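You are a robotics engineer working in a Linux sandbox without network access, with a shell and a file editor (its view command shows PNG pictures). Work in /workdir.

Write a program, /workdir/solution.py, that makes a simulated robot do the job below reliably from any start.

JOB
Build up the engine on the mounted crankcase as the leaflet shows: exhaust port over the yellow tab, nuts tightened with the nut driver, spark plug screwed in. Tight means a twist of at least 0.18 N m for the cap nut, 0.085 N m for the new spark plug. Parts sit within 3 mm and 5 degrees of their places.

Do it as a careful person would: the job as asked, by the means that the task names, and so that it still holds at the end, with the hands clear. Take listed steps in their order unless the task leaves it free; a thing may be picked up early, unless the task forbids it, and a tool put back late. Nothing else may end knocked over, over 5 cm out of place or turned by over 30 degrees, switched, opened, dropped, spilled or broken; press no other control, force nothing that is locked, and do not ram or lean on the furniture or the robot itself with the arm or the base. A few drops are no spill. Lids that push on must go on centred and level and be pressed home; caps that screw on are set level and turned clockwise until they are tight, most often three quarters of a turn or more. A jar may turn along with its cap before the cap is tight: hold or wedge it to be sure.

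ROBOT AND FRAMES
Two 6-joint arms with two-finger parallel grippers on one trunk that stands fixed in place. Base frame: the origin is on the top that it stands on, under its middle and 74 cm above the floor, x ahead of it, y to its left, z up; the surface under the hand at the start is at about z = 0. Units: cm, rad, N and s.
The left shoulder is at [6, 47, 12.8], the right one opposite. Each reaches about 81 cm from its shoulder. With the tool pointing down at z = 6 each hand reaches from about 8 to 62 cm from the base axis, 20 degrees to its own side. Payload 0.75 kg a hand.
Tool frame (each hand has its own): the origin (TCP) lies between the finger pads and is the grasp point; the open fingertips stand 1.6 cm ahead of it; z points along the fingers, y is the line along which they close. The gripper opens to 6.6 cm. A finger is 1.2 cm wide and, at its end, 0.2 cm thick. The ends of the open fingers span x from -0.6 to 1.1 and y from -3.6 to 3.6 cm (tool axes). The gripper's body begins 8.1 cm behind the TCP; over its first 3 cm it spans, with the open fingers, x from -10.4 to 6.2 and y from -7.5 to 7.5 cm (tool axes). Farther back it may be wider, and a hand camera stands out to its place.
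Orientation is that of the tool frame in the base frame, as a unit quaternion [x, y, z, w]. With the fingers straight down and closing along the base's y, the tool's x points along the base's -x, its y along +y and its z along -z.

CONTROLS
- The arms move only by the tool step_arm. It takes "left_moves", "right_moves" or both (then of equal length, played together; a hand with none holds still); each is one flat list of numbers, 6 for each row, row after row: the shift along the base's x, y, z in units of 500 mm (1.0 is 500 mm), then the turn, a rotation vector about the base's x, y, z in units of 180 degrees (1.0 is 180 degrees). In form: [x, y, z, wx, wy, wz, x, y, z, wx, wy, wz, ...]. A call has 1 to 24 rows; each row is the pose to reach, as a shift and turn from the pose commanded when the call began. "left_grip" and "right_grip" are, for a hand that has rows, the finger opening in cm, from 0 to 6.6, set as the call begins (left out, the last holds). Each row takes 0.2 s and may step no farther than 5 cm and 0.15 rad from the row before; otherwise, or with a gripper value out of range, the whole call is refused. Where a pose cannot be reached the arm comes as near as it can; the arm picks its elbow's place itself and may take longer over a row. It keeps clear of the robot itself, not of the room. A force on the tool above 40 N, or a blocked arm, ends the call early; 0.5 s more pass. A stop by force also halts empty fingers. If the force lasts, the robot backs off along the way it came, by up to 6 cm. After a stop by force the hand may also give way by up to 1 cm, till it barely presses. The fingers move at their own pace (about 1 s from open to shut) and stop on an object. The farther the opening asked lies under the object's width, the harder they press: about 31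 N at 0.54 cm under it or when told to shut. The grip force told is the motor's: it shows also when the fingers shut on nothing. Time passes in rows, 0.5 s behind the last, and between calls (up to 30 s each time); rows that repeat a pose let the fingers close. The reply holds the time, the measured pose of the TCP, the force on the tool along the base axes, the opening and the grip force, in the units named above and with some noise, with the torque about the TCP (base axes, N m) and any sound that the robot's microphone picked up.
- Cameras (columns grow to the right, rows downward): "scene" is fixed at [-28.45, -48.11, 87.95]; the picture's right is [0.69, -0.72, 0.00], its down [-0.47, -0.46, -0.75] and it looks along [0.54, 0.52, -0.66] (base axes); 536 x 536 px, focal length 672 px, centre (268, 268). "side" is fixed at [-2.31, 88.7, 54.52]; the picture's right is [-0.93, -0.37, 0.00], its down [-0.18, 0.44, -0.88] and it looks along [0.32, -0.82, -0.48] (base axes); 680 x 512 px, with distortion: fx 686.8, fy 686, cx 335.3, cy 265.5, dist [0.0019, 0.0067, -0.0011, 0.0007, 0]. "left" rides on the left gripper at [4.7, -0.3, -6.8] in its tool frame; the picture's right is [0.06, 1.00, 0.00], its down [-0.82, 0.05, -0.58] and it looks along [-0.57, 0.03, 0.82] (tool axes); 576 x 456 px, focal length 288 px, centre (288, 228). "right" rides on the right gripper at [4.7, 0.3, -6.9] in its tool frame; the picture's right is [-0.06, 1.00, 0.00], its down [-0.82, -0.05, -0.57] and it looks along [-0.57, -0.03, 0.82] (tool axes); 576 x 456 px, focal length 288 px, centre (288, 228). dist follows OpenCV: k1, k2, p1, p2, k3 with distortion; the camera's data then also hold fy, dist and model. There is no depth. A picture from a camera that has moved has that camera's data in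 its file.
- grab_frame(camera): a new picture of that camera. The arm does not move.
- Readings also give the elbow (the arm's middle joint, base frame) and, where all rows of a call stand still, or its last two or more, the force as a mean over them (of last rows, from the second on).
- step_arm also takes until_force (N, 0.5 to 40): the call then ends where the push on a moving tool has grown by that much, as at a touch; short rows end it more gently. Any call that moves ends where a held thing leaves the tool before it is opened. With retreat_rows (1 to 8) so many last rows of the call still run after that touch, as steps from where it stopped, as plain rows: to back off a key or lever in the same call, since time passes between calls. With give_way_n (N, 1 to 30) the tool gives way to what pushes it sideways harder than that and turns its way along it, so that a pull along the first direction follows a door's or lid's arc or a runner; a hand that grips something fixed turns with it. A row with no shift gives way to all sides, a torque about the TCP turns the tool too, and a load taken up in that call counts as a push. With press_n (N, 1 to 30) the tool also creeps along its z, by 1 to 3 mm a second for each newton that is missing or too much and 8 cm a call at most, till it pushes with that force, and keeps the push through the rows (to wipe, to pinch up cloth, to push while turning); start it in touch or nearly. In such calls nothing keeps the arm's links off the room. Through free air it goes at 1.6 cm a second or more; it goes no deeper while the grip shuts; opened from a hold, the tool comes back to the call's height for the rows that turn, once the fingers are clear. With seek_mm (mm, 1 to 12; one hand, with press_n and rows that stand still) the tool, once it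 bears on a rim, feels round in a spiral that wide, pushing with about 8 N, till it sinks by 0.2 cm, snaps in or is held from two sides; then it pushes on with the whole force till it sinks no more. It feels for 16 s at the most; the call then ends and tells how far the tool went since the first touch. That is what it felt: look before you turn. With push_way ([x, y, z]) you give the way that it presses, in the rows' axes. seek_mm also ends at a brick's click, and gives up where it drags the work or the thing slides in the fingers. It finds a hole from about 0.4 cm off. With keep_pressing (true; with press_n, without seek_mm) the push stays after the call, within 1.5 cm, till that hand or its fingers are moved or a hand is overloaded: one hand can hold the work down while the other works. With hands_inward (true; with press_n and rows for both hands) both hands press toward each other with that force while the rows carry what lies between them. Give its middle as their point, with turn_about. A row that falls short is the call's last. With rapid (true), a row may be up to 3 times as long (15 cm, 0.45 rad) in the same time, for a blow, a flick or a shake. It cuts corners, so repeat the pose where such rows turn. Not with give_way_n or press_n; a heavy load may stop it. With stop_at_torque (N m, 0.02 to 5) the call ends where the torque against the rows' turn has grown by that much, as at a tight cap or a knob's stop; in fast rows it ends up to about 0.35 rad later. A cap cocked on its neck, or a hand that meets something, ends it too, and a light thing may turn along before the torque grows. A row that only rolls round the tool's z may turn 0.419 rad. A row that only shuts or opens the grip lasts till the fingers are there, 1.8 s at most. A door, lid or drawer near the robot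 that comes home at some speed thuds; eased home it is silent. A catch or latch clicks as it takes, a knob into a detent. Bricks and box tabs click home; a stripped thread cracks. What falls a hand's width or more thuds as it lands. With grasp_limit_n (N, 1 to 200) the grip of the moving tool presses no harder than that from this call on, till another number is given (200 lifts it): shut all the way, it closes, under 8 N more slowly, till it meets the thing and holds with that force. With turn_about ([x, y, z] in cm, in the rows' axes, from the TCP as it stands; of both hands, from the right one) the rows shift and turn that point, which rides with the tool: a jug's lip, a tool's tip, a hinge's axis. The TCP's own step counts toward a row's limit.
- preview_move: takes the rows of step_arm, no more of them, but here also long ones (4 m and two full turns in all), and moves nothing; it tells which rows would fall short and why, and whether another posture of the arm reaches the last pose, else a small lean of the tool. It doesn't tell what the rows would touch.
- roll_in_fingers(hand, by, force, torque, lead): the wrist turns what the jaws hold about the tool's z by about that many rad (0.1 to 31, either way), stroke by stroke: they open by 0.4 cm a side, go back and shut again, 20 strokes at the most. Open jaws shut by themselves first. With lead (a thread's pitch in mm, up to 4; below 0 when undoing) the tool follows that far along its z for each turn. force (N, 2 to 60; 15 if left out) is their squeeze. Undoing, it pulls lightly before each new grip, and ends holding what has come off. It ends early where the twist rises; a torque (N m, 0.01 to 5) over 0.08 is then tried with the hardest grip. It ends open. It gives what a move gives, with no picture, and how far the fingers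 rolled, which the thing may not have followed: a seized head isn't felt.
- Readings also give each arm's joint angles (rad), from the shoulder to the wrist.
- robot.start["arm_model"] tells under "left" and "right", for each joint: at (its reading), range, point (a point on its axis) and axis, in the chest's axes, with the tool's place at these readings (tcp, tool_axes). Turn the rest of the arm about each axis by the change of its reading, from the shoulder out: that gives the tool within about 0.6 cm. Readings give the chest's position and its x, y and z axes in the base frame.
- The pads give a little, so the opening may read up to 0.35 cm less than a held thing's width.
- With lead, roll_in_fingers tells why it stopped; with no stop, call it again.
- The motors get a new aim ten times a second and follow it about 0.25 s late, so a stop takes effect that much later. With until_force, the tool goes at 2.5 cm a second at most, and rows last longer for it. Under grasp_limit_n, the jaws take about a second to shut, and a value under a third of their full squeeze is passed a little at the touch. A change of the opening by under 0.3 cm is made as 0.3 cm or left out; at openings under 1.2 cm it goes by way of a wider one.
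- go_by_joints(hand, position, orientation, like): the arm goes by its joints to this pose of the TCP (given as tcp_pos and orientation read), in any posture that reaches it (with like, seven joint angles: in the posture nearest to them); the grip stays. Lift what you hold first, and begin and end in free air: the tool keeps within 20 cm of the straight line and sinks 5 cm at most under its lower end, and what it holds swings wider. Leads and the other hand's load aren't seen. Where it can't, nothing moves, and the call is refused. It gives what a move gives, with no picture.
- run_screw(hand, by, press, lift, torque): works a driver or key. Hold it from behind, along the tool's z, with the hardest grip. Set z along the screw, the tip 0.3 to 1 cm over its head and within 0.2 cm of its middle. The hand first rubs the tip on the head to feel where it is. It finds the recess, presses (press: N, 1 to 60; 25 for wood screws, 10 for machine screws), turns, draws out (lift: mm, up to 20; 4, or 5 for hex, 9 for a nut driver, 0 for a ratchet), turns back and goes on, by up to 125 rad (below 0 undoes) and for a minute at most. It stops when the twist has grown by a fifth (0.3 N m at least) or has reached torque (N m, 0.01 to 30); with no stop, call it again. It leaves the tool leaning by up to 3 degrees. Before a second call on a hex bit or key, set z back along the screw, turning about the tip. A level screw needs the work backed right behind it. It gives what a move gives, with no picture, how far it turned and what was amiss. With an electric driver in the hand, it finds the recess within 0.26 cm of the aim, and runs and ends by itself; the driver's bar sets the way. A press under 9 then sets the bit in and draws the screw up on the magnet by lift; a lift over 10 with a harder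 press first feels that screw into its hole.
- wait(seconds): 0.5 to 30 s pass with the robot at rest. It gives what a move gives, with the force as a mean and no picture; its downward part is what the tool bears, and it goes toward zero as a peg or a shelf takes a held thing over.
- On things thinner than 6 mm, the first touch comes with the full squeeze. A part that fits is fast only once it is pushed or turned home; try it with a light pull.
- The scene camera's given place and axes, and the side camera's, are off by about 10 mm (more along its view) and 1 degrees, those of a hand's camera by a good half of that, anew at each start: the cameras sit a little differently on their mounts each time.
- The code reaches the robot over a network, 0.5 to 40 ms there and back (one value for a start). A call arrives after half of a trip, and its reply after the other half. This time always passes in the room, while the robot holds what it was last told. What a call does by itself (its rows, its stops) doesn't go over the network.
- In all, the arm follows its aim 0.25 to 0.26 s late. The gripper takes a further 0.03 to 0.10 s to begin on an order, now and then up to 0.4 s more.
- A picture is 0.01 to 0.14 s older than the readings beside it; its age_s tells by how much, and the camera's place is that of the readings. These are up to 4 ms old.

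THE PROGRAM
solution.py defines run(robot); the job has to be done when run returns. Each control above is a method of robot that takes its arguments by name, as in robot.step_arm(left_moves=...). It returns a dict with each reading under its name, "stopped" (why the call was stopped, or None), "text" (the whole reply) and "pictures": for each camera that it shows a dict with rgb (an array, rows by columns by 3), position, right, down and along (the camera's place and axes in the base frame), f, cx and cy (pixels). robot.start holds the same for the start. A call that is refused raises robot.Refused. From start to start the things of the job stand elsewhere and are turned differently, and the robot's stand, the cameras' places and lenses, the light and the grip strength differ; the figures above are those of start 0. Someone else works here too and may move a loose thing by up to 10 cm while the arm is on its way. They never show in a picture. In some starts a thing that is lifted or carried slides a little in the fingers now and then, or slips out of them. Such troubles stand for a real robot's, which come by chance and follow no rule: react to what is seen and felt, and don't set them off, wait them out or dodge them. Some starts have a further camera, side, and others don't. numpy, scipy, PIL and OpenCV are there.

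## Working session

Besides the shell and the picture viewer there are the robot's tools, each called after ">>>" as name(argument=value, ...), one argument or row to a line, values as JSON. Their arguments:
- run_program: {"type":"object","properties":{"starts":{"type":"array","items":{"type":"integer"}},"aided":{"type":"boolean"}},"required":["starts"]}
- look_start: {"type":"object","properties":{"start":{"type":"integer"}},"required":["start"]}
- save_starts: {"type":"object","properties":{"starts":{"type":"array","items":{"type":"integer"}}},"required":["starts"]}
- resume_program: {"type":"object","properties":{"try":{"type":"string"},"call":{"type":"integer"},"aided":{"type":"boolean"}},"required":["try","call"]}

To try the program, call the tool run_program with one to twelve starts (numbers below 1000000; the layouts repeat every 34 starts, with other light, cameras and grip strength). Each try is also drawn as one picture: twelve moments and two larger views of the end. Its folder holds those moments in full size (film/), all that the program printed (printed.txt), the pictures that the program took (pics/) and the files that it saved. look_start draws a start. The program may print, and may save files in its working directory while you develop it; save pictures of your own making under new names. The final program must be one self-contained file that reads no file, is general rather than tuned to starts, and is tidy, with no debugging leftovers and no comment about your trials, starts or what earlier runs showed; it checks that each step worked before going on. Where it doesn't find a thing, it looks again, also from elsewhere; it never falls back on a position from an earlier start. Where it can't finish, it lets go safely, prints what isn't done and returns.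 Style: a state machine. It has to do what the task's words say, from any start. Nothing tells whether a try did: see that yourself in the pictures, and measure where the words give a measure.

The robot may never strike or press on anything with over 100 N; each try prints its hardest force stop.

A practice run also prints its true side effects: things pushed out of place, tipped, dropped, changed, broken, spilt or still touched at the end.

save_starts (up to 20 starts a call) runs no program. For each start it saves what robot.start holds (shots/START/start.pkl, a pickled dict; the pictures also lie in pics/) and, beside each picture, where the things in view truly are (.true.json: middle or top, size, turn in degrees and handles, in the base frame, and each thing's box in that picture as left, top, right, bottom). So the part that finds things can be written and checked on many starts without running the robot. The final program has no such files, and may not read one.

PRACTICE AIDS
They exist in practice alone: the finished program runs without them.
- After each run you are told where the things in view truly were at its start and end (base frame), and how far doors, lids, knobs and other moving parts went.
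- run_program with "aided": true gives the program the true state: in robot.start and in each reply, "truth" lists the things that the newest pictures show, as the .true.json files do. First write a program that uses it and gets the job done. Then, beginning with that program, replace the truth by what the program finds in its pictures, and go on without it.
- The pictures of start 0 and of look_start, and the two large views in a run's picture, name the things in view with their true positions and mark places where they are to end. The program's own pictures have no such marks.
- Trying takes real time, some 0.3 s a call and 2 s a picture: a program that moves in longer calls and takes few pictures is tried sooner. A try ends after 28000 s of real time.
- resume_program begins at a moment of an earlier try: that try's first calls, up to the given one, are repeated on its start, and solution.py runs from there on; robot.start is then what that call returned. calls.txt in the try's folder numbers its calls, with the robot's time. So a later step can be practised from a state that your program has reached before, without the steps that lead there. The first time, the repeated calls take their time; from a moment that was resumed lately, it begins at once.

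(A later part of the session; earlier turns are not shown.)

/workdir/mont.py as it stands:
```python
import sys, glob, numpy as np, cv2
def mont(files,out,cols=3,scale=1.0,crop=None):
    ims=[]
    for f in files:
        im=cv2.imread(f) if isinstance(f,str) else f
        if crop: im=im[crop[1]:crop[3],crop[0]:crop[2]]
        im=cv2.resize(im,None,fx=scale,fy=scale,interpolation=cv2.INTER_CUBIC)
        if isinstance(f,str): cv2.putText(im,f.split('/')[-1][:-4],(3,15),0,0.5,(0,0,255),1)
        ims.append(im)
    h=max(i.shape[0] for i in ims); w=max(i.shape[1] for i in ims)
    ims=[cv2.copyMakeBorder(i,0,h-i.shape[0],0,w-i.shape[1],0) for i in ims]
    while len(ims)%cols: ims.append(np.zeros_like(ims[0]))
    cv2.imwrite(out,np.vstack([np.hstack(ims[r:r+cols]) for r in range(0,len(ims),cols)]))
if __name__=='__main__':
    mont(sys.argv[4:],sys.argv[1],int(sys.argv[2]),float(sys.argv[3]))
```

>>> run_program(
  starts=[1,2,3,5,8,12,14,18,23,26,29,31],
  aided=true,
)

```text
start 1: the program ran to its end; ended at 3018 s after 1583 calls; force stops 0; side effects: none; picture: runs/022_start1/film.png
truly, at the start (base frame, cm): green base gasket middle [49.6, 36.3, 1.6], turned -76.0 degrees; finned cylinder barrel middle [18.2, 3.0, 2.7], turned 144.0 degrees; copper head gasket middle [52.0, 27.0, 1.6], turned -76.0 degrees; cylinder head middle [35.0, 47.0, 1.3], turned 32.0 degrees; cap nut middle [35.8, -25.4, 0.7], turned -119.0 degrees; cap nut middle [30.7, -38.2, 0.7], turned 52.0 degrees; cap nut middle [27.1, 9.8, 0.7], turned -55.0 degrees; cap nut middle [45.9, -12.8, 0.7], turned -136.0 degrees; new spark plug middle [36.9, -9.6, 1.0], turned 118.0 degrees; peg board middle [28.5, -28.5, 1.0], turned -64.0 degrees; gasket rest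 middle [50.8, 31.6, 0.8], turned -76.0 degrees; engine leaflet middle [61.4, -2.1, 13.3], turned -98.0 degrees; teal nut driver middle [27.0, -45.5, 8.5], turned -107.0 degrees
truly, at the end (base frame, cm): green base gasket middle [32.0, 2.0, 9.9], turned 0.0 degrees; finned cylinder barrel middle [21.7, 4.0, 3.0], turned 22.0 degrees; copper head gasket middle [32.0, 2.0, 10.0], turned -90.0 degrees; cylinder head middle [32.0, 2.1, 14.0], turned 180.0 degrees; cap nut middle [35.8, -25.4, 0.7], turned -119.0 degrees; cap nut middle [34.1, 4.2, 18.2], turned 150.0 degrees; cap nut middle [29.2, 10.5, 0.7], turned 2.0 degrees; cap nut middle [29.9, -0.1, 17.4], turned 23.0 degrees; new spark plug middle [31.7, 1.3, 17.3], turned -161.0 degrees; teal nut driver middle [26.8, -45.4, 8.5], turned 73.0 degrees; nut driver stand middle [26.8, -45.5, 2.0], turned -107.0 degrees; peg board middle [28.5, -28.5, 1.0], turned -64.0 degrees; gasket rest middle [50.9, 31.5, 0.8], turned -76.0 degrees
Trouble: the left arm was stopped on its way.
Done: fit the base gasket.
Trouble: the right arm was stopped on its way.
Trouble: no hand can take the barrel as it lies.
Trouble: no hand can take the barrel as it lies.
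Trouble: no hand can take the barrel as it lies.
Trouble: the left arm was stopped on its way.
Trouble: the head gasket is nowhere to be seen.
Trouble: the head gasket is nowhere to be seen.
Trouble: the head gasket is nowhere to be seen.
Trouble: the head gasket is nowhere to be seen.
Trouble: the head gasket is nowhere to be seen.
Trouble: the left arm was stopped on its way.
Trouble: the head is not where it was.
Trouble: the head is not where it was.
Trouble: the head is not where it was.
Trouble: the head is not where it was.
Trouble: the head is not where it was.
Trouble: the right arm was stopped on its way.
Done: start cap nut 1.
Trouble: the right arm was stopped on its way.
Done: start cap nut 2.
Trouble: the right arm was stopped on its way.
Done: tighten cap nut 1.
Done: put the driver back.
Trouble: the right arm was stopped on its way.
Trouble: the spark plug is nowhere to be seen.
Trouble: the spark plug is nowhere to be seen.
Trouble: the spark plug is nowhere to be seen.
Trouble: the spark plug is nowhere to be seen.
Trouble: the spark plug is nowhere to be seen.
Not done: fit the barrel; fit the head gasket; fit the head; screw in the spark plug.

start 2: the program ran to its end; ended at 1126 s after 643 calls; force stops 0; side effects: cylinder head was dropped, not set down; nut driver was dropped, not set down; barrel was dropped, not set down; picture: runs/022_start2/film.png
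truly, at the start (base frame, cm): green base gasket middle [31.3, 33.4, 1.6], turned -93.0 degrees; finned cylinder barrel middle [40.8, -2.0, 2.7], turned -91.0 degrees; copper head gasket middle [30.8, 23.8, 1.6], turned -93.0 degrees; cylinder head middle [37.0, 9.1, 1.3], turned -16.0 degrees; cap nut middle [18.5, -12.2, 0.7], turned -160.0 degrees; cap nut middle [22.2, -5.9, 1.5], turned 116.0 degrees; cap nut middle [36.4, -35.1, 0.7], turned -17.0 degrees; cap nut middle [39.8, -31.6, 0.7], turned -21.0 degrees; new spark plug middle [8.9, -17.5, 1.0], turned 151.0 degrees; peg board middle [30.5, -29.9, 1.0], turned -92.0 degrees; gasket rest middle [31.1, 28.6, 0.8], turned -93.0 degrees; teal nut driver middle [38.6, -46.5, 8.5], turned -67.0 degrees; engine leaflet middle [60.0, -3.4, 13.3], turned -91.0 degrees; nut driver stand middle [38.6, -46.5, 2.0], turned -67.0 degrees
truly, at the end (base frame, cm): green base gasket middle [27.1, -3.0, 9.9], turned 180.0 degrees; finned cylinder barrel middle [26.5, -3.0, 12.6], turned -90.0 degrees; copper head gasket middle [27.1, -3.1, 15.4], turned 180.0 degrees; cylinder head middle [27.0, -3.1, 16.8], turned 90.0 degrees; cap nut middle [18.5, -12.2, 0.7], turned -160.0 degrees; cap nut middle [22.2, -5.9, 1.5], turned 116.0 degrees; cap nut middle [29.2, -0.9, 18.1], turned -134.0 degrees; cap nut middle [24.8, -5.2, 17.4], turned -25.0 degrees; new spark plug middle [27.0, -3.1, 19.8], turned 11.0 degrees; teal nut driver middle [38.4, -46.6, 8.5], turned -67.0 degrees; nut driver stand middle [38.5, -46.6, 2.0], turned -67.0 degrees; peg board middle [30.5, -29.9, 1.0], turned -92.0 degrees; gasket rest middle [31.1, 28.6, 0.8], turned -93.0 degrees
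Trouble: the left arm was stopped on its way.
Done: fit the base gasket.
Trouble: the right arm was stopped on its way.
Done: fit the barrel.
Trouble: the left arm was stopped on its way.
Done: fit the head gasket.
Trouble: the left arm was stopped on its way.
Done: fit the head.
Trouble: the right arm was stopped on its way.
Done: start cap nut 1.
Trouble: the right arm was stopped on its way.
Done: start cap nut 2.
Trouble: the right arm was stopped on its way.
Done: tighten cap nut 1.
Done: put the driver back.
Trouble: the left arm was stopped on its way.
Done: screw in the spark plug.
The engine is built.

start 3: the program ran to its end; ended at 1155 s after 679 calls; force stops 0; side effects: none; picture: runs/022_start3/film.png
truly, at the start (base frame, cm): green base gasket middle [39.0, 33.4, 1.6], turned -121.0 degrees; finned cylinder barrel middle [35.7, 8.4, 2.7], turned 10.0 degrees; copper head gasket middle [34.1, 25.2, 1.6], turned -121.0 degrees; cylinder head middle [15.5, 16.4, 1.3], turned 13.0 degrees; cap nut middle [32.1, -27.3, 2.3], turned -102.0 degrees; cap nut middle [26.8, -26.4, 0.7], turned 136.0 degrees; cap nut middle [40.8, -8.9, 0.7], turned 7.0 degrees; cap nut middle [23.7, -5.8, 0.7], turned 46.0 degrees; new spark plug middle [15.8, -5.5, 1.0], turned -148.0 degrees; peg board middle [36.3, -22.5, 1.0], turned -102.0 degrees; gasket rest middle [36.6, 29.3, 0.8], turned -121.0 degrees; teal nut driver middle [28.9, -46.3, 8.5], turned -91.0 degrees; engine leaflet middle [62.0, -8.0, 13.3], turned -93.0 degrees; nut driver stand middle [28.9, -46.3, 2.0], turned -91.0 degrees
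truly, at the end (base frame, cm): green base gasket middle [32.1, -3.0, 9.9], turned 180.0 degrees; finned cylinder barrel middle [33.6, 16.3, 3.6], turned 7.0 degrees; copper head gasket middle [32.0, -2.9, 10.0], turned 90.0 degrees; cylinder head middle [32.0, -3.0, 14.0], turned 179.0 degrees; cap nut middle [32.1, -27.3, 2.3], turned -102.0 degrees; cap nut middle [34.2, -0.8, 18.1], turned -165.0 degrees; cap nut middle [29.9, -5.1, 17.4], turned -27.0 degrees; cap nut middle [23.7, -5.8, 0.7], turned 46.0 degrees; new spark plug middle [32.0, -3.0, 17.2], turned 6.0 degrees; teal nut driver middle [28.9, -46.3, 8.5], turned -152.0 degrees; nut driver stand middle [28.8, -46.4, 2.0], turned -91.0 degrees; gasket rest middle [36.0, 29.3, 0.8], turned -120.0 degrees; peg board middle [36.3, -22.5, 1.0], turned -102.0 degrees
Trouble: the left arm was stopped on its way.
Done: fit the base gasket.
Trouble: the left arm was stopped on its way.
Trouble: no hand can take the barrel as it lies.
Trouble: no hand can take the barrel as it lies.
Trouble: the left arm was stopped on its way.
Done: fit the head gasket.
Trouble: the left arm was stopped on its way.
Done: fit the head.
Trouble: the right arm was stopped on its way.
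Done: start cap nut 1.
Trouble: the right arm was stopped on its way.
Done: start cap nut 2.
Trouble: the right arm was stopped on its way.
Done: tighten cap nut 1.
Done: put the driver back.
Trouble: the right arm was stopped on its way.
Trouble: the spark plug is not where it was.
Trouble: the spark plug is not where it was.
Trouble: the spark plug is not where it was.
Trouble: the fingers lost what they were turning.
Trouble: the spark plug is not where it was.
Not done: fit the barrel; screw in the spark plug.

start 5: the program ran to its end; ended at 1947 s after 1073 calls; force stops 0; side effects: none; picture: runs/022_start5/film.png
truly, at the start (base frame, cm): green base gasket middle [21.0, 25.1, 1.6], turned -57.0 degrees; finned cylinder barrel middle [-0.3, 10.6, 2.7], turned -76.0 degrees; copper head gasket middle [26.3, 17.1, 1.6], turned -57.0 degrees; cylinder head middle [12.1, 4.1, 1.3], turned -61.0 degrees; cap nut middle [33.0, 2.2, 0.7], turned 130.0 degrees; cap nut middle [29.0, -4.6, 0.7], turned -19.0 degrees; cap nut middle [12.8, -20.4, 0.7], turned -69.0 degrees; cap nut middle [33.5, 8.0, 0.7], turned 50.0 degrees; new spark plug middle [40.0, -20.5, 1.0], turned -154.0 degrees; engine leaflet middle [49.7, 11.7, 13.3], turned -98.0 degrees; gasket rest middle [23.6, 21.1, 0.8], turned -57.0 degrees; peg board middle [21.7, -18.1, 1.0], turned -123.0 degrees; teal nut driver middle [34.9, -41.8, 8.5], turned -116.0 degrees; nut driver stand middle [34.9, -41.8, 2.0], turned -116.0 degrees
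truly, at the end (base frame, cm): green base gasket middle [22.1, 2.0, 9.9], turned 0.0 degrees; finned cylinder barrel middle [21.5, 2.1, 12.6], turned -90.0 degrees; copper head gasket middle [22.0, 2.0, 15.4], turned -89.0 degrees; cylinder head middle [22.0, 2.1, 16.8], turned 89.0 degrees; cap nut middle [19.9, -0.1, 18.1], turned -60.0 degrees; cap nut middle [29.0, -4.6, 0.7], turned -19.0 degrees; cap nut middle [12.8, -20.4, 0.7], turned -69.0 degrees; cap nut middle [24.1, 4.2, 18.1], turned -90.0 degrees; new spark plug middle [22.0, 2.1, 19.8], turned 135.0 degrees; teal nut driver middle [30.8, -46.1, 3.2], turned 84.0 degrees; nut driver stand middle [34.9, -41.8, 2.0], turned -116.0 degrees; gasket rest middle [23.6, 21.1, 0.8], turned -57.0 degrees
Trouble: the left arm was stopped on its way.
Done: fit the base gasket.
Trouble: the left arm was stopped on its way.
Done: fit the barrel.
Trouble: the left arm was stopped on its way.
Done: fit the head gasket.
Trouble: the left arm was stopped on its way.
Done: fit the head.
Trouble: the right arm was stopped on its way.
Done: start cap nut 1.
Trouble: the left arm was stopped on its way.
Done: start cap nut 2.
Trouble: the right arm was stopped on its way.
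Trouble: the nut driver is nowhere to be seen.
Trouble: the nut driver is nowhere to be seen.
Trouble: the nut driver is nowhere to be seen.
Trouble: the nut driver is nowhere to be seen.
Trouble: the nut driver is nowhere to be seen.
Trouble: the nut driver is nowhere to be seen.
Trouble: the nut driver is nowhere to be seen.
Trouble: the nut driver is nowhere to be seen.
Trouble: the nut driver is nowhere to be seen.
Trouble: the nut driver is nowhere to be seen.
Trouble: the nut driver is nowhere to be seen.
Trouble: the right arm was stopped on its way.
Done: screw in the spark plug.
Not done: tighten cap nut 1; put the driver back.

start 8: the program ran to its end; ended at 1240 s after 702 calls; force stops 0; side effects: none; picture: runs/022_start8/film.png
truly, at the start (base frame, cm): green base gasket middle [23.3, 29.8, 1.6], turned -75.0 degrees; finned cylinder barrel middle [0.6, 15.2, 2.7], turned -65.0 degrees; copper head gasket middle [25.8, 20.6, 1.6], turned -75.0 degrees; cylinder head middle [13.9, 28.0, 1.3], turned -91.0 degrees; cap nut middle [34.2, -4.9, 0.7], turned 64.0 degrees; cap nut middle [25.8, 1.6, 0.7], turned 72.0 degrees; cap nut middle [26.8, -23.3, 0.7], turned -80.0 degrees; cap nut middle [15.8, -28.4, 0.7], turned 93.0 degrees; new spark plug middle [30.8, 8.7, 1.0], turned -33.0 degrees; gasket rest middle [24.6, 25.2, 0.8], turned -75.0 degrees; engine leaflet middle [49.6, 5.8, 13.3], turned -83.0 degrees; peg board middle [20.7, -21.9, 1.0], turned -81.0 degrees; teal nut driver middle [28.1, -37.9, 8.5], turned -99.0 degrees; nut driver stand middle [28.1, -37.9, 2.0], turned -99.0 degrees
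truly, at the end (base frame, cm): green base gasket middle [17.1, 7.0, 9.9], turned 0.0 degrees; finned cylinder barrel middle [17.0, 7.6, 12.6], turned 180.0 degrees; copper head gasket middle [17.0, 7.0, 15.4], turned 0.0 degrees; cylinder head middle [17.0, 7.0, 16.8], turned -91.0 degrees; cap nut middle [25.4, 3.5, 0.7], turned -171.0 degrees; cap nut middle [19.1, 9.2, 18.1], turned 150.0 degrees; cap nut middle [14.8, 4.8, 17.4], turned -114.0 degrees; cap nut middle [15.8, -28.4, 0.7], turned 93.0 degrees; new spark plug middle [17.0, 7.0, 19.8], turned 139.0 degrees; teal nut driver middle [28.0, -38.0, 8.5], turned 21.0 degrees; nut driver stand middle [27.9, -38.0, 2.0], turned -98.0 degrees; gasket rest middle [24.6, 25.2, 0.8], turned -75.0 degrees; peg board middle [20.7, -21.9, 1.0], turned -81.0 degrees
Trouble: the left arm was stopped on its way.
Done: fit the base gasket.
Trouble: the left arm was stopped on its way.
Trouble: the left arm was stopped on its way.
Done: fit the barrel.
Trouble: the left arm was stopped on its way.
Done: fit the head gasket.
Trouble: the left arm was stopped on its way.
Done: fit the head.
Trouble: the right arm was stopped on its way.
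Done: start cap nut 1.
Trouble: the left arm was stopped on its way.
Done: start cap nut 2.
Trouble: the right arm was stopped on its way.
Done: tighten cap nut 1.
Done: put the driver back.
Trouble: the left arm was stopped on its way.
Done: screw in the spark plug.
The engine is built.

start 12: the program ran to its end; ended at 1937 s after 892 calls; force stops 0; side effects: none; picture: runs/022_start12/film.png
truly, at the start (base frame, cm): green base gasket middle [34.7, 29.3, 1.6], turned -90.0 degrees; finned cylinder barrel middle [37.7, -15.2, 2.7], turned 165.0 degrees; copper head gasket middle [34.7, 19.7, 1.6], turned -90.0 degrees; cylinder head middle [37.0, 6.3, 1.3], turned -96.0 degrees; cap nut middle [23.4, -29.4, 0.7], turned 18.0 degrees; cap nut middle [28.1, -32.9, 2.3], turned -130.0 degrees; cap nut middle [19.0, -24.3, 0.7], turned -74.0 degrees; cap nut middle [27.4, -20.6, 0.7], turned 18.0 degrees; new spark plug middle [16.6, -4.0, 1.0], turned 161.0 degrees; gasket rest middle [34.7, 24.5, 0.8], turned -90.0 degrees; peg board middle [31.0, -30.0, 1.0], turned -90.0 degrees; engine leaflet middle [56.9, 2.2, 13.3], turned -93.0 degrees; teal nut driver middle [32.4, -44.5, 8.5], turned -100.0 degrees; nut driver stand middle [32.4, -44.5, 2.0], turned -100.0 degrees
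truly, at the end (base frame, cm): green base gasket middle [27.0, -3.0, 9.9], turned 180.0 degrees; finned cylinder barrel middle [27.0, -2.4, 12.6], turned 180.0 degrees; copper head gasket middle [27.0, -3.0, 15.4], turned -180.0 degrees; cylinder head middle [27.0, -3.0, 16.8], turned -1.0 degrees; cap nut middle [23.4, -29.4, 0.7], turned 18.0 degrees; cap nut middle [28.3, -33.6, 2.3], turned -129.0 degrees; cap nut middle [29.1, -0.8, 18.1], turned -30.0 degrees; cap nut middle [26.8, -20.9, 0.7], turned 70.0 degrees; new spark plug middle [27.0, -3.0, 19.8], turned 52.0 degrees; teal nut driver middle [32.2, -44.6, 8.5], turned 170.0 degrees; nut driver stand middle [32.2, -44.6, 2.0], turned -100.0 degrees; peg board middle [31.1, -30.7, 1.0], turned -88.0 degrees; gasket rest middle [34.7, 24.5, 0.8], turned -90.0 degrees
Trouble: the left arm was stopped on its way.
Done: fit the base gasket.
Trouble: the right arm was stopped on its way.
Done: fit the barrel.
Trouble: the left arm was stopped on its way.
Done: fit the head gasket.
Trouble: the left arm was stopped on its way.
Done: fit the head.
Trouble: the right arm was stopped on its way.
Trouble: no hand can take the cap nut 1 as it lies.
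Trouble: no hand can take the cap nut 1 as it lies.
Trouble: no hand can take the cap nut 1 as it lies.
Trouble: the right arm was stopped on its way.
Done: start cap nut 2.
Trouble: the right arm was stopped on its way.
Trouble: the nut driver does not get tight.
Trouble: the nut driver does not get tight.
Trouble: the nut driver does not get tight.
Trouble: the nut driver does not get tight.
Trouble: the nut driver does not get tight.
Done: put the driver back.
Trouble: the right arm was stopped on its way.
Trouble: the spark plug can't be put in its place as it is held.
Done: screw in the spark plug.
Not done: start cap nut 1; tighten cap nut 1.

start 14: the program ran to its end; ended at 1635 s after 886 calls; force stops 0; side effects: none; picture: runs/022_start14/film.png
truly, at the start (base frame, cm): green base gasket middle [44.3, 40.0, 1.6], turned -108.0 degrees; finned cylinder barrel middle [46.4, 5.7, 2.7], turned -9.0 degrees; copper head gasket middle [41.3, 30.9, 1.6], turned -108.0 degrees; cylinder head middle [20.4, 20.3, 1.3], turned 67.0 degrees; cap nut middle [44.3, -31.4, 0.7], turned -108.0 degrees; cap nut middle [24.1, -23.4, 0.7], turned -179.0 degrees; cap nut middle [24.7, -8.2, 0.7], turned -146.0 degrees; cap nut middle [27.1, -7.8, 0.7], turned -89.0 degrees; new spark plug middle [23.1, -12.3, 1.0], turned -7.0 degrees; peg board middle [36.0, -25.0, 1.0], turned -90.0 degrees; gasket rest middle [42.8, 35.5, 0.8], turned -108.0 degrees; teal nut driver middle [47.3, -39.5, 8.5], turned -82.0 degrees; engine leaflet middle [66.2, 5.2, 13.3], turned -92.0 degrees
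truly, at the end (base frame, cm): green base gasket middle [32.1, 2.0, 9.9], turned 180.0 degrees; finned cylinder barrel middle [31.4, 2.1, 12.6], turned -91.0 degrees; copper head gasket middle [32.0, 1.9, 15.4], turned -1.0 degrees; cylinder head middle [32.0, 2.0, 16.8], turned -2.0 degrees; cap nut middle [34.2, 4.2, 18.1], turned 76.0 degrees; cap nut middle [29.8, -0.2, 17.4], turned -113.0 degrees; cap nut middle [24.7, -8.2, 0.7], turned -146.0 degrees; cap nut middle [27.1, -7.8, 0.7], turned -89.0 degrees; new spark plug middle [32.0, 2.0, 19.8], turned 176.0 degrees; teal nut driver middle [47.3, -41.2, 8.5], turned 100.0 degrees; nut driver stand middle [47.3, -41.2, 2.0], turned -80.0 degrees; gasket rest middle [42.6, 35.4, 0.8], turned -109.0 degrees; peg board middle [36.0, -25.0, 1.0], turned -90.0 degrees
Trouble: the left arm was stopped on its way.
Done: fit the base gasket.
Trouble: the left arm was stopped on its way.
Done: fit the barrel.
Trouble: the left arm was stopped on its way.
Trouble: the left arm was stopped on its way.
Done: fit the head gasket.
Trouble: the left arm was stopped on its way.
Done: fit the head.
Trouble: the right arm was stopped on its way.
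Done: start cap nut 1.
Trouble: the right arm was stopped on its way.
Done: start cap nut 2.
Trouble: the right arm was stopped on its way.
Done: tighten cap nut 1.
Trouble: the nut driver does not go into its place.
Trouble: the driver's stand is not where it was.
Trouble: the driver's stand is not where it was.
Trouble: the driver's stand is not where it was.
Done: put the driver back.
Trouble: the right arm was stopped on its way.
Trouble: the right arm was stopped on its way.
Done: screw in the spark plug.
The engine is built.

start 18: the program ran to its end; ended at 1127 s after 629 calls; force stops 0; side effects: none; picture: runs/022_start18/film.png
truly, at the start (base frame, cm): green base gasket middle [49.2, 24.2, 1.6], turned -124.0 degrees; finned cylinder barrel middle [10.7, -1.1, 2.7], turned 0.0 degrees; copper head gasket middle [43.8, 16.2, 1.6], turned -124.0 degrees; cylinder head middle [31.9, 28.3, 1.3], turned 6.0 degrees; cap nut middle [43.4, -39.1, 0.7], turned 125.0 degrees; cap nut middle [48.7, 5.5, 0.7], turned 0.0 degrees; cap nut middle [30.5, -26.2, 0.7], turned -65.0 degrees; cap nut middle [46.8, -18.6, 0.7], turned -98.0 degrees; new spark plug middle [19.8, -11.5, 1.0], turned 87.0 degrees; peg board middle [36.5, -27.3, 1.0], turned -91.0 degrees; teal nut driver middle [40.1, -46.0, 8.5], turned -91.0 degrees; nut driver stand middle [40.1, -46.0, 2.0], turned -91.0 degrees; gasket rest middle [46.5, 20.2, 0.8], turned -124.0 degrees
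truly, at the end (base frame, cm): green base gasket middle [32.1, -3.0, 9.9], turned -90.0 degrees; finned cylinder barrel middle [31.5, -3.0, 12.6], turned -91.0 degrees; copper head gasket middle [32.0, -3.0, 15.4], turned -1.0 degrees; cylinder head middle [32.1, -3.0, 16.8], turned -90.0 degrees; cap nut middle [43.4, -39.1, 0.7], turned 125.0 degrees; cap nut middle [29.9, -5.1, 17.4], turned -67.0 degrees; cap nut middle [24.6, -33.9, 0.7], turned -51.0 degrees; cap nut middle [46.8, -18.6, 0.7], turned -98.0 degrees; new spark plug middle [32.1, -3.0, 19.8], turned 74.0 degrees; teal nut driver middle [40.0, -45.9, 8.5], turned 29.0 degrees; nut driver stand middle [40.1, -46.0, 2.0], turned -91.0 degrees; peg board middle [36.6, -27.4, 1.0], turned -91.0 degrees
Trouble: the left arm was stopped on its way.
Done: fit the base gasket.
Trouble: the right arm was stopped on its way.
Done: fit the barrel.
Trouble: the left arm was stopped on its way.
Done: fit the head gasket.
Trouble: the left arm was stopped on its way.
Done: fit the head.
Trouble: the left arm was stopped on its way.
Done: start cap nut 1.
Trouble: the right arm was stopped on its way.
Trouble: the fingers did not close on the cap nut 2 as they should.
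Trouble: the fingers did not close on the cap nut 2 as they should.
Trouble: the cap nut 2 is not where it was.
Trouble: the fingers did not close on the cap nut 2 as they should.
Trouble: the cap nut 2 is not where it was.
Trouble: the right arm was stopped on its way.
Done: tighten cap nut 1.
Done: put the driver back.
Trouble: the right arm was stopped on its way.
Done: screw in the spark plug.
Not done: start cap nut 2.

start 23: the program ran to its end; ended at 1346 s after 747 calls; force stops 2, the hardest at 50 N; side effects: nut driver was dropped, not set down; cylinder head was dropped, not set down; barrel was dropped, not set down; picture: runs/022_start23/film.png
truly, at the start (base frame, cm): green base gasket middle [40.8, 23.0, 1.6], turned -107.0 degrees; finned cylinder barrel middle [24.3, 20.3, 2.7], turned 92.0 degrees; copper head gasket middle [38.0, 13.8, 1.6], turned -107.0 degrees; cylinder head middle [16.0, 33.3, 1.3], turned 33.0 degrees; cap nut middle [24.1, -4.0, 0.7], turned -92.0 degrees; cap nut middle [25.8, -24.9, 2.3], turned 18.0 degrees; cap nut middle [30.7, -9.1, 0.7], turned 68.0 degrees; cap nut middle [37.6, -6.0, 0.7], turned 66.0 degrees; new spark plug middle [44.3, -34.4, 1.0], turned 23.0 degrees; peg board middle [25.6, -23.3, 1.0], turned -126.0 degrees; teal nut driver middle [29.7, -40.7, 8.5], turned -112.0 degrees; gasket rest middle [39.4, 18.4, 0.8], turned -107.0 degrees; engine leaflet middle [61.5, -9.9, 13.3], turned -96.0 degrees; nut driver stand middle [29.7, -40.7, 2.0], turned -112.0 degrees
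truly, at the end (base frame, cm): green base gasket middle [32.0, 1.9, 9.9], turned 0.0 degrees; finned cylinder barrel middle [31.4, 2.0, 12.7], turned -90.0 degrees; copper head gasket middle [32.0, 2.0, 15.4], turned -90.0 degrees; cylinder head middle [19.9, 31.1, 1.3], turned 40.0 degrees; cap nut middle [24.1, -4.0, 0.7], turned -92.0 degrees; cap nut middle [34.1, 4.2, 18.1], turned 32.0 degrees; cap nut middle [30.7, -9.1, 0.7], turned 68.0 degrees; cap nut middle [29.9, -0.1, 17.4], turned 134.0 degrees; new spark plug middle [19.9, 31.1, 4.7], turned 174.0 degrees; teal nut driver middle [29.8, -40.9, 8.5], turned -21.0 degrees; nut driver stand middle [29.7, -40.9, 2.0], turned -111.0 degrees; peg board middle [25.6, -23.5, 1.0], turned -127.0 degrees
Trouble: the left arm was stopped on its way.
Done: fit the base gasket.
Trouble: the left arm was stopped on its way.
Done: fit the barrel.
Trouble: the left arm was stopped on its way.
Done: fit the head gasket.
Trouble: the left arm was stopped on its way.
Trouble: the left hand met something on its way down.
Trouble: the left hand met something on its way down.
Trouble: the head is not where it was.
Trouble: the head is not where it was.
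Trouble: the head is not where it was.
Trouble: the right arm was stopped on its way.
Done: start cap nut 1.
Trouble: the right arm was stopped on its way.
Done: start cap nut 2.
Trouble: the right arm was stopped on its way.
Done: tighten cap nut 1.
Done: put the driver back.
Trouble: the right arm was stopped on its way.
Trouble: the fingers lost what they were turning.
Trouble: no hand can take the spark plug as it lies.
Trouble: no hand can take the spark plug as it lies.
Not done: fit the head; screw in the spark plug.

start 26: the program ran to its end; ended at 1357 s after 735 calls; force stops 0; side effects: none; picture: runs/022_start26/film.png
truly, at the start (base frame, cm): green base gasket middle [36.2, 21.5, 1.6], turned -53.0 degrees; finned cylinder barrel middle [53.0, 22.9, 2.7], turned -12.0 degrees; copper head gasket middle [42.0, 13.8, 1.6], turned -53.0 degrees; cylinder head middle [14.7, 10.9, 1.3], turned -146.0 degrees; cap nut middle [24.0, -7.6, 0.7], turned -26.0 degrees; cap nut middle [46.7, -30.6, 2.3], turned -159.0 degrees; cap nut middle [28.1, -31.1, 0.7], turned -90.0 degrees; cap nut middle [49.5, -6.5, 0.7], turned -173.0 degrees; new spark plug middle [30.3, -16.4, 1.2], turned 174.0 degrees; peg board middle [41.7, -24.9, 1.0], turned -78.0 degrees; gasket rest middle [39.1, 17.6, 0.8], turned -53.0 degrees; engine leaflet middle [66.1, -12.9, 13.3], turned -94.0 degrees; teal nut driver middle [51.9, -50.9, 8.5], turned -121.0 degrees
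truly, at the end (base frame, cm): green base gasket middle [32.1, -8.0, 9.9], turned 1.0 degrees; finned cylinder barrel middle [31.5, -8.0, 12.6], turned -90.0 degrees; copper head gasket middle [27.7, 11.7, 0.1], turned -45.0 degrees; cylinder head middle [32.0, -8.0, 16.6], turned 180.0 degrees; cap nut middle [24.0, -7.6, 0.7], turned -26.0 degrees; cap nut middle [46.7, -30.6, 2.3], turned -159.0 degrees; cap nut middle [34.2, -5.9, 18.1], turned 135.0 degrees; cap nut middle [29.8, -10.2, 17.3], turned -49.0 degrees; new spark plug middle [32.0, -8.0, 19.7], turned 15.0 degrees; teal nut driver middle [51.8, -50.9, 8.5], turned 150.0 degrees; nut driver stand middle [51.8, -51.0, 2.0], turned -121.0 degrees; peg board middle [41.7, -24.9, 1.0], turned -78.0 degrees
Trouble: the left arm was stopped on its way.
Done: fit the base gasket.
Trouble: the left arm was stopped on its way.
Done: fit the barrel.
Trouble: the left arm was stopped on its way.
Trouble: no hand can take the head gasket as it lies.
Trouble: the right arm was stopped on its way.
Done: fit the head.
Trouble: the right arm was stopped on its way.
Done: start cap nut 1.
Trouble: the right arm was stopped on its way.
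Done: start cap nut 2.
Trouble: the right arm was stopped on its way.
Done: tighten cap nut 1.
Done: put the driver back.
Trouble: the right arm was stopped on its way.
Done: screw in the spark plug.
Not done: fit the head gasket.

start 29: the program ran to its end; ended at 938 s after 566 calls; force stops 0; side effects: none; picture: runs/022_start29/film.png
truly, at the start (base frame, cm): green base gasket middle [30.6, 36.2, 1.6], turned -59.0 degrees; finned cylinder barrel middle [41.7, 16.6, 2.7], turned -77.0 degrees; copper head gasket middle [35.7, 28.0, 1.6], turned -59.0 degrees; cylinder head middle [16.4, 27.4, 1.3], turned -72.0 degrees; cap nut middle [34.7, -9.1, 0.7], turned 12.0 degrees; cap nut middle [40.7, -11.2, 0.7], turned 158.0 degrees; cap nut middle [44.3, -7.3, 0.7], turned -79.0 degrees; cap nut middle [45.0, 7.1, 0.7], turned -20.0 degrees; new spark plug middle [17.3, -13.5, 1.0], turned -69.0 degrees; gasket rest middle [33.1, 32.1, 0.8], turned -59.0 degrees; peg board middle [31.0, -25.0, 1.0], turned -90.0 degrees; engine leaflet middle [61.6, 6.4, 13.3], turned -92.0 degrees
truly, at the end (base frame, cm): green base gasket middle [27.0, 2.0, 9.9], turned 90.0 degrees; finned cylinder barrel middle [26.4, 2.0, 12.6], turned -90.0 degrees; copper head gasket middle [27.1, 2.0, 15.4], turned 0.0 degrees; cylinder head middle [27.1, 2.1, 16.8], turned 0.0 degrees; cap nut middle [34.7, -9.1, 0.7], turned 12.0 degrees; cap nut middle [40.7, -11.2, 0.7], turned 158.0 degrees; cap nut middle [29.2, 4.1, 18.1], turned -166.0 degrees; cap nut middle [24.9, -0.2, 18.1], turned 1.0 degrees; new spark plug middle [27.1, 2.1, 19.8], turned 7.0 degrees; nut driver stand middle [22.9, -44.9, 2.0], turned -70.0 degrees; gasket rest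 middle [33.2, 32.1, 0.8], turned -59.0 degrees; peg board middle [31.0, -25.0, 1.0], turned -90.0 degrees
Trouble: the left arm was stopped on its way.
Done: fit the base gasket.
Trouble: the left arm was stopped on its way.
Done: fit the barrel.
Trouble: the left arm was stopped on its way.
Done: fit the head gasket.
Trouble: the left arm was stopped on its way.
Done: fit the head.
Trouble: the left arm was stopped on its way.
Done: start cap nut 1.
Trouble: the left arm was stopped on its way.
Done: start cap nut 2.
Trouble: the right arm was stopped on its way.
Trouble: no hand can take the nut driver as it lies.
Trouble: no hand can take the nut driver as it lies.
Trouble: no hand can take the nut driver as it lies.
Trouble: no hand can take the nut driver as it lies.
Trouble: no hand can take the nut driver as it lies.
Trouble: no hand can take the nut driver as it lies.
Trouble: the right arm was stopped on its way.
Done: screw in the spark plug.
Not done: tighten cap nut 1; put the driver back.

start 31: the program ran to its end; ended at 1175 s after 678 calls; force stops 1, the hardest at 49 N; side effects: none; picture: runs/022_start31/film.png
truly, at the start (base frame, cm): green base gasket middle [32.4, 40.5, 1.6], turned -86.0 degrees; finned cylinder barrel middle [-0.5, 18.4, 2.7], turned -140.0 degrees; copper head gasket middle [33.2, 30.9, 1.6], turned -86.0 degrees; cylinder head middle [24.0, 19.2, 1.3], turned 161.0 degrees; cap nut middle [13.2, -18.2, 0.7], turned -158.0 degrees; cap nut middle [29.1, -28.3, 2.3], turned 174.0 degrees; cap nut middle [9.7, 9.7, 0.7], turned 10.0 degrees; cap nut middle [26.7, -3.4, 0.7], turned 113.0 degrees; new spark plug middle [19.0, -7.2, 1.0], turned -82.0 degrees; teal nut driver middle [25.1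, -40.1, 8.5], turned -125.0 degrees; gasket rest middle [32.8, 35.7, 0.8], turned -86.0 degrees; nut driver stand middle [25.1, -40.1, 2.0], turned -125.0 degrees; peg board middle [26.1, -20.7, 1.0], turned -97.0 degrees
truly, at the end (base frame, cm): green base gasket middle [17.0, 7.0, 9.9], turned -91.0 degrees; finned cylinder barrel middle [16.5, 7.0, 12.6], turned -90.0 degrees; copper head gasket middle [17.1, 7.0, 15.4], turned 0.0 degrees; cylinder head middle [17.0, 7.0, 16.8], turned 179.0 degrees; cap nut middle [13.2, -18.2, 0.7], turned -158.0 degrees; cap nut middle [19.1, 9.1, 18.1], turned -75.0 degrees; cap nut middle [9.7, 9.7, 0.7], turned 10.0 degrees; cap nut middle [14.8, 4.8, 17.4], turned 113.0 degrees; new spark plug middle [17.0, 7.0, 19.8], turned 78.0 degrees; teal nut driver middle [25.2, -40.1, 8.5], turned 25.0 degrees; nut driver stand middle [25.1, -40.2, 2.0], turned -124.0 degrees; gasket rest middle [32.9, 35.6, 0.8], turned -85.0 degrees; peg board middle [26.1, -20.7, 1.0], turned -97.0 degrees
Trouble: the left arm was stopped on its way.
Trouble: the left hand met something on its way down.
Trouble: the left arm was stopped on its way.
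Done: fit the base gasket.
Trouble: the left arm was stopped on its way.
Done: fit the barrel.
Trouble: the left arm was stopped on its way.
Done: fit the head gasket.
Trouble: the left arm was stopped on its way.
Trouble: the head is not where it was.
Trouble: the head is not where it was.
Trouble: the head is not where it was.
Done: fit the head.
Trouble: the left arm was stopped on its way.
Done: start cap nut 1.
Trouble: the right arm was stopped on its way.
Done: start cap nut 2.
Trouble: the right arm was stopped on its way.
Done: tighten cap nut 1.
Done: put the driver back.
Trouble: the right arm was stopped on its way.
Done: screw in the spark plug.
The engine is built.
```

```bash
cd /workdir; cat dev/lg.sh; cat dev/rv.py; grep -H XDROP runs/022_start*/log.txt | cut -c10-150 | grep -E "barrel|head row|driver"
```

```text
#!/bin/bash
# lg.sh RUN START FROM TO
awk -v a=$3 -v b=$4 '{n=substr($1,2)+0; if(n>=a&&n<=b) print}' /workdir/runs/$1_start$2/log.txt | grep -v "${5:- miss \| back \[}" | cut -c1-${W:-180}
"""views and jobs of finished runs, under the current code"""
import sys,pickle,types,time,json,glob,re,os
sys.path[:0]=['/workdir','/workdir/dev']
import numpy as np, cv2, build
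from mont import mont
np.set_printoptions(suppress=True,linewidth=220,precision=2)
E=types.ModuleType('eng'); sys.modules['eng']=E; open('/workdir/dev/eng.py','w').write(build.source()); exec(compile(build.source(),'/workdir/dev/eng.py','exec'),E.__dict__); E.trace=lambda *a:None
globals().update({k:v for k,v in E.__dict__.items() if not k.startswith('__')})
class U(pickle.Unpickler):
    def find_class(s,m,n):
        if m=='eng' and n in('Grip','Step','Grasp','Plan'): return type('G',(tuple,),{'__new__':lambda c,*a:tuple.__new__(c,a)})
        if m=='eng' and not hasattr(E,n): return type('B',(),{})
        return super().find_class(m,n)
def snap(run,k):
    job,n,state=U(open(f'/workdir/runs/{run}/snap_{k}.pkl','rb')).load()
    old=job.scene; fresh=E.Scene()
    for a,b in zip(old.things,fresh.things): b.pose=a.pose
    job.scene=job.hands.scene=fresh; job.n=n
    return job
def grabs(run): return [int(l.split()[0]) for l in open(f'/workdir/runs/{run}/calls.txt') if 'grab_frame' in l]
def pic(run,n):
    f=sorted((f for f in glob.glob(f'/workdir/runs/{run}/pics/*.png') if '/000_' not in f),key=lambda f:int(f.split('/')[-1].split('_')[0]))[grabs(run).index(n)]; side=f.split('_')[-1][:-4]
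    p=json.load(open(f[:-4]+'.json')); p['rgb']=cv2.imread(f)[...,::-1]; return side,p
def view(job,run,n,width=6.6):
    side,p=pic(run,n); arm=job.hands.arms[side=='right']; arm.width=width
    return E.View(arm,p)
def log(run):
    for l in open(f'/workdir/runs/{run}/log.txt'):
        m=re.match(r'\[(\d+) (\d+)s\] (.*)',l)
        if m: yield int(m[1]),m[3]
def nums(s): return [float(x) for x in re.findall(r'-?\d+\.?\d*(?:e-?\d+)?',s)]
def draw(view,shape,pose,size=300,half=None,reach=2,dots=True):
    pts,n,off,con=match_outline(view,shape,pose,reach)
    uv=view.project(pts); c=(uv.min(0)+uv.max(0))/2 if len(uv) else view.project(pose.p)
    half=half or ((uv.max(0)-uv.min(0)).max()*.6 if len(uv) else 50); scale=size/2/half
    M=np.array([[scale,0,scale*(half-c[0])],[0,scale,scale*(half-c[1])]])
    im=cv2.warpAffine(view.rgb[...,::-1],M,(size,size),flags=cv2.INTER_CUBIC)
    for p,o,k in zip(uv@M[:,:2].T+M[:,2],off,con):
        if dots: cv2.circle(im,tuple(int(x) for x in np.round(p*8)),8,(0,255,0) if abs(o)<1.2 and k>10 else (0,0,255),-1,cv2.LINE_AA,3)
    return im
def moves(run):
    f=open(f'/workdir/runs/{run}/moves.pkl','rb'); out=[]
    while True:
        try: out.append(pickle.load(f))
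        except EOFError: return out
start1/log.txt:[158 311s] XDROP barrel row 4 of 13 [20.09  5.58  8.52] 15.211
start1/log.txt:[532 984s] XDROP head row 3 of 16 [41.43 38.81  6.82] 0.828
start1/log.txt:[792 1385s] XDROP nut driver row 2 of 3 [ 26.19 -46.09   7.9 ] 2.229
start12/log.txt:[151 312s] XDROP barrel row 6 of 8 [ 37.43 -15.3   21.22] 0.773
start12/log.txt:[260 466s] XDROP head row 1 of 8 [37.16  5.88  5.03] 0.361
start12/log.txt:[409 762s] XDROP nut driver row 2 of 3 [ 32.16 -44.26   8.12] 0.124
start14/log.txt:[154 305s] XDROP barrel row 3 of 8 [47.35  3.55 10.22] 0.805
start14/log.txt:[336 595s] XDROP head row 5 of 6 [18.8  16.58 16.1 ] 0.996
start14/log.txt:[537 941s] XDROP nut driver row 6 of 25 [ 44.01 -26.63   8.19] 17.138
start18/log.txt:[153 296s] XDROP barrel row 4 of 6 [11.   -0.86 15.2 ] 1.083
start18/log.txt:[247 427s] XDROP head row 4 of 8 [33.22 27.   15.89] 0.901
start18/log.txt:[432 740s] XDROP nut driver row 4 of 14 [ 43.27 -32.83  11.84] 11.253
start2/log.txt:[161 304s] XDROP barrel row 4 of 6 [41.65 -5.55 14.47] 0.511
start2/log.txt:[263 449s] XDROP head row 6 of 8 [37.34  8.91 20.88] 0.579
start2/log.txt:[426 689s] XDROP nut driver row 6 of 15 [ 40.45 -26.86  14.01] 8.51
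start23/log.txt:[141 272s] XDROP barrel row 5 of 6 [23.9  20.39 16.5 ] 1.393
start23/log.txt:[266 444s] XDROP head row 6 of 8 [18.77 28.98 20.69] 0.317
start23/log.txt:[476 772s] XDROP nut driver row 5 of 14 [ 35.62 -25.47  15.51] 3.607
start26/log.txt:[142 272s] XDROP barrel row 6 of 41 [52.07 18.21  4.59] 23.837
start26/log.txt:[373 706s] XDROP head row 1 of 34 [14.72 11.06  2.47] 2.57
start26/log.txt:[547 970s] XDROP nut driver row 1 of 15 [ 52.2  -47.     6.81] 0.414
start29/log.txt:[136 270s] XDROP barrel row 1 of 8 [42.45 16.26  5.06] 0.197
start29/log.txt:[238 414s] XDROP head row 5 of 6 [16.21 27.9  16.65] 0.52
start29/log.txt:[421 705s] XDROP nut driver row 1 of 3 [ 22.31 -44.22   7.2 ] 8.74
start3/log.txt:[158 299s] XDROP barrel row 1 of 4 [35.51 10.15  3.89] 0.965
start3/log.txt:[293 522s] XDROP head row 6 of 8 [16.04 16.03 21.47] 0.84
start3/log.txt:[452 756s] XDROP nut driver row 2 of 4 [ 28.23 -46.82   9.82] 1.859
start31/log.txt:[157 303s] XDROP barrel row 2 of 8 [-0.26 16.75  8.36] 0.694
start31/log.txt:[269 457s] XDROP head row 3 of 8 [24.84 17.85 12.19] 1.01
start31/log.txt:[453 755s] XDROP nut driver row 6 of 16 [ 32.25 -21.36  17.12] 1.747
start5/log.txt:[147 296s] XDROP barrel row 5 of 6 [ 4.14 11.91 15.99] 0.729
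start5/log.txt:[305 549s] XDROP head row 2 of 10 [10.74  3.46  9.05] 0.188
start5/log.txt:[511 924s] XDROP nut driver row 3 of 6 [ 36.47 -41.22  16.06] 0.483
start8/log.txt:[149 298s] XDROP barrel row 6 of 8 [-3.63 21.09 21.32] 0.853
start8/log.txt:[324 563s] XDROP head row 5 of 6 [13.09 28.06 16.75] 0.515
start8/log.txt:[506 851s] XDROP nut driver row 3 of 4 [ 27.56 -37.96  10.94] 0.444
```

```bash
cd /workdir; for s in 8 12; do echo "--- $s"; awk '/XDROP barrel/,/== advance fit the barrel/' runs/022_start$s/log.txt | grep -v -E "miss|anchor|probe" | cut -c1-210 | head -60; done
```

```text
--- 8
[149 298s] XDROP barrel row 6 of 8 [-3.63 21.09 21.32] 0.853
[151 301s] TROUBLE the left arm was stopped on its way
[151 301s] == recover fit the barrel
[154 304s] == find fit the barrel
[156 307s]    truth [-3.4, 32.4, 2.7] [0.0, 5.4] yaw -55.0 tilt 0 mine [-3.29 21.38  2.64]
[158 311s]    truth [-3.4, 32.4, 2.7] [0.0, 5.4] yaw -55.0 tilt 0 mine [-3.29 21.38  2.64]
[158 311s] leaning 0.001 [-3.13 21.53  2.73] 12.908
[158 311s] confirm barrel 0.001 0.475 tint 0.084 [-0.13 -0.    0.  ] [ 0.   -0.01  0.3 ]
[158 311s] == search fit the barrel
[160 315s]    truth [-3.4, 32.4, 2.7] [0.0, 5.4] yaw -55.0 tilt 0 mine [-3.29 21.38  2.64]
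[162 318s]    truth [-3.4, 32.4, 2.7] [0.0, 5.4] yaw -55.0 tilt 0 mine [-3.29 21.38  2.64]
[165 326s]    truth [-3.4, 32.4, 2.7] [0.0, 5.4] yaw -55.0 tilt 0 mine [-3.29 21.38  2.64]
[165 326s] located barrel 1.242 1.0
[167 330s]    truth [-3.4, 32.4, 2.7] [0.0, 5.4] yaw -55.0 tilt 0 mine [-3.54 32.56  2.7 ]
[169 333s]    truth [-3.4, 32.4, 2.7] [0.0, 5.4] yaw -55.0 tilt 0 mine [-3.54 32.56  2.7 ]
[169 333s] leaning 0.995 [-3.54 32.53  2.6 ] 0.257
[169 333s] confirm barrel 0.995 465.798 tint 0.602 [-0.01 -0.01 -0.1 ] [ 0.08 -0.04 -0.01]
[169 333s] == decide fit the barrel
[169 333s] off seat [-19.99  25.61 -10.04] [-0.21  0.09 35.18]
[169 333s] == take fit the barrel
[169 333s] plan left 1.834 6.0 0.0 tilts 15.041 15.214 True
[171 335s]    truth [-3.4, 32.4, 2.7] [0.0, 5.4] yaw -55.0 tilt 0 mine [-3.54 32.53  2.6 ]
[171 335s] confirm barrel 0.969 226.772 tint 0.814 [ 0.02 -0.    0.01] [-0.28  0.06 -0.07]
[176 340s]    regain [ 0.03  0.66  0.27 -0.85 -0.17  1.16]
[179 344s] gripped 5.94 6.0 [ 0.07 -0.04 -0.2 ] [ 0.5 -3.   3.8]
[181 345s]    truth [-3.3, 32.6, 4.0] [1.2, 6.8] yaw -55.0 tilt 1 mine [-3.38 32.73  4.55]
[181 345s] in hand [-0.08  0.02  0.62] [-0.02  0.77 -0.27] 0.912 190.676 5.96
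[183 346s]    truth [-3.2, 32.7, 4.7] [1.9, 7.5] yaw -55.0 tilt 1 mine [-3.31 32.88  4.63]
[183 346s] in hand [-0.01  0.    0.  ] [-0.04 -0.07 -0.04] 0.898 186.858 5.94
[183 346s] == put fit the barrel
[183 346s] carry 0.607
[184 348s]   > step_arm {} | stopped in row 4 (left hand): the held thing left the tool; the commanded pose is now the measured one | stopped in row 4 (left hand): the held thing left the tool; the commanded po
[184 348s] TROUBLE the left arm was stopped on its way
[184 348s] == recover fit the barrel
[187 352s] == find fit the barrel
[189 354s]    truth [-3.0, 28.4, 2.7] [0.0, 5.4] yaw -41.0 tilt 0 mine [-1.95 29.84  2.7 ]
[191 358s]    truth [-3.0, 28.4, 2.7] [0.0, 5.4] yaw -41.0 tilt 0 mine [-1.95 29.84  2.7 ]
[191 358s] leaning 0.192 [-1.82 29.4   2.35] 15.002
[191 358s] confirm barrel 0.163 76.325 tint 0.221 [-0.22 -0.48  0.03] [-0.01 -0.   -2.03]
[191 358s] == search fit the barrel
[194 366s]    look
[196 368s]    look
[198 370s]    look
[200 373s]    look
[202 376s]    look
[204 380s]    look
[206 382s]    look
[208 384s]    look
[212 394s]    look
[214 396s]    look
[216 398s]    look
[218 401s]    look
[220 404s]    look
[222 408s]    look
[224 410s]    look
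[226 412s]    look
[228 418s] located peg board 1.213 0.901
[228 418s] located gasket rest 1.298 0.939
[228 418s] located driver stand 1.197 0.899
[228 418s] located barrel 1.077 0.978
--- 12
[151 312s] XDROP barrel row 6 of 8 [ 37.43 -15.3   21.22] 0.773
[153 315s] TROUBLE the right arm was stopped on its way
[153 315s] == recover fit the barrel
[156 318s] == find fit the barrel
[158 320s]    truth [37.9, -15.4, 2.7] [0.0, 5.4] yaw 167.0 tilt 0 mine [ 37.34 -15.33   2.7 ]
[160 324s]    truth [37.9, -15.4, 2.7] [0.0, 5.4] yaw 167.0 tilt 0 mine [ 37.34 -15.33   2.7 ]
[160 324s] leaning 0.992 [ 37.66 -15.73   2.7 ] 0.257
[160 324s] confirm barrel 0.992 464.153 tint -0.197 [-0.01  0.01 -0.  ] [-0.04 -0.11  0.  ]
[160 324s] == decide fit the barrel
[160 324s] off seat [ 10.87 -12.93  -9.87] [ -0.22   0.13 -12.77]
[160 324s] == take fit the barrel
[160 324s] plan right 0.024 6.0 0.0 tilts 0.116 0.311 True
[162 327s]    truth [37.9, -15.4, 2.7] [0.0, 5.4] yaw 167.0 tilt 0 mine [ 37.66 -15.72   2.7 ]
[162 327s] confirm barrel 0.979 229.0 tint 0.0 [-0.04  0.04 -0.02] [ 0.16  0.31 -0.09]
[169 334s] gripped 5.95 6.0 [ 0.   -0.04 -0.04] [-1.7 -1.3  5.8]
[171 336s]    truth [37.9, -15.5, 4.3] [1.6, 7.1] yaw 167.0 tilt 1 mine [ 37.57 -15.77   4.29]
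[171 336s] in hand [ 0.02  0.01 -0.04] [-0.13  0.31  0.33] 0.935 187.927 5.95
[171 336s] == put fit the barrel
[171 336s] carry 0.017
[174 340s]    truth [27.1, -2.3, 21.9] [19.2, 24.7] yaw -180.0 tilt 0 mine [26.89 -2.67 21.93]
[174 340s] in hand [0.   0.   0.01] [-0.07  0.04 -0.1 ] 0.9 180.994 5.95
[178 343s]    truth [27.0, -2.4, 19.2] [16.5, 22.0] yaw -180.0 tilt 0 mine [26.75 -2.74 19.2 ]
[178 343s] in hand [ 0. -0.  0.] [ 0.01  0.09 -0.05] 0.918 184.472 5.95
[184 350s] released [ 0.03 -0.05  0.04]
[187 354s]    truth [27.0, -2.4, 12.7] [10.0, 15.4] yaw 180.0 tilt 0 mine [26.78 -2.8  12.56]
[187 354s] confirm barrel 0.917 214.632 tint 0.0 [-0.01  0.04  0.02] [-0.09  0.77  0.02]
[187 354s] == decide fit the barrel
[187 354s] off seat [-0.01  0.04  0.02] [-0.09  0.77  0.02]
[187 354s] == advance fit the barrel
```

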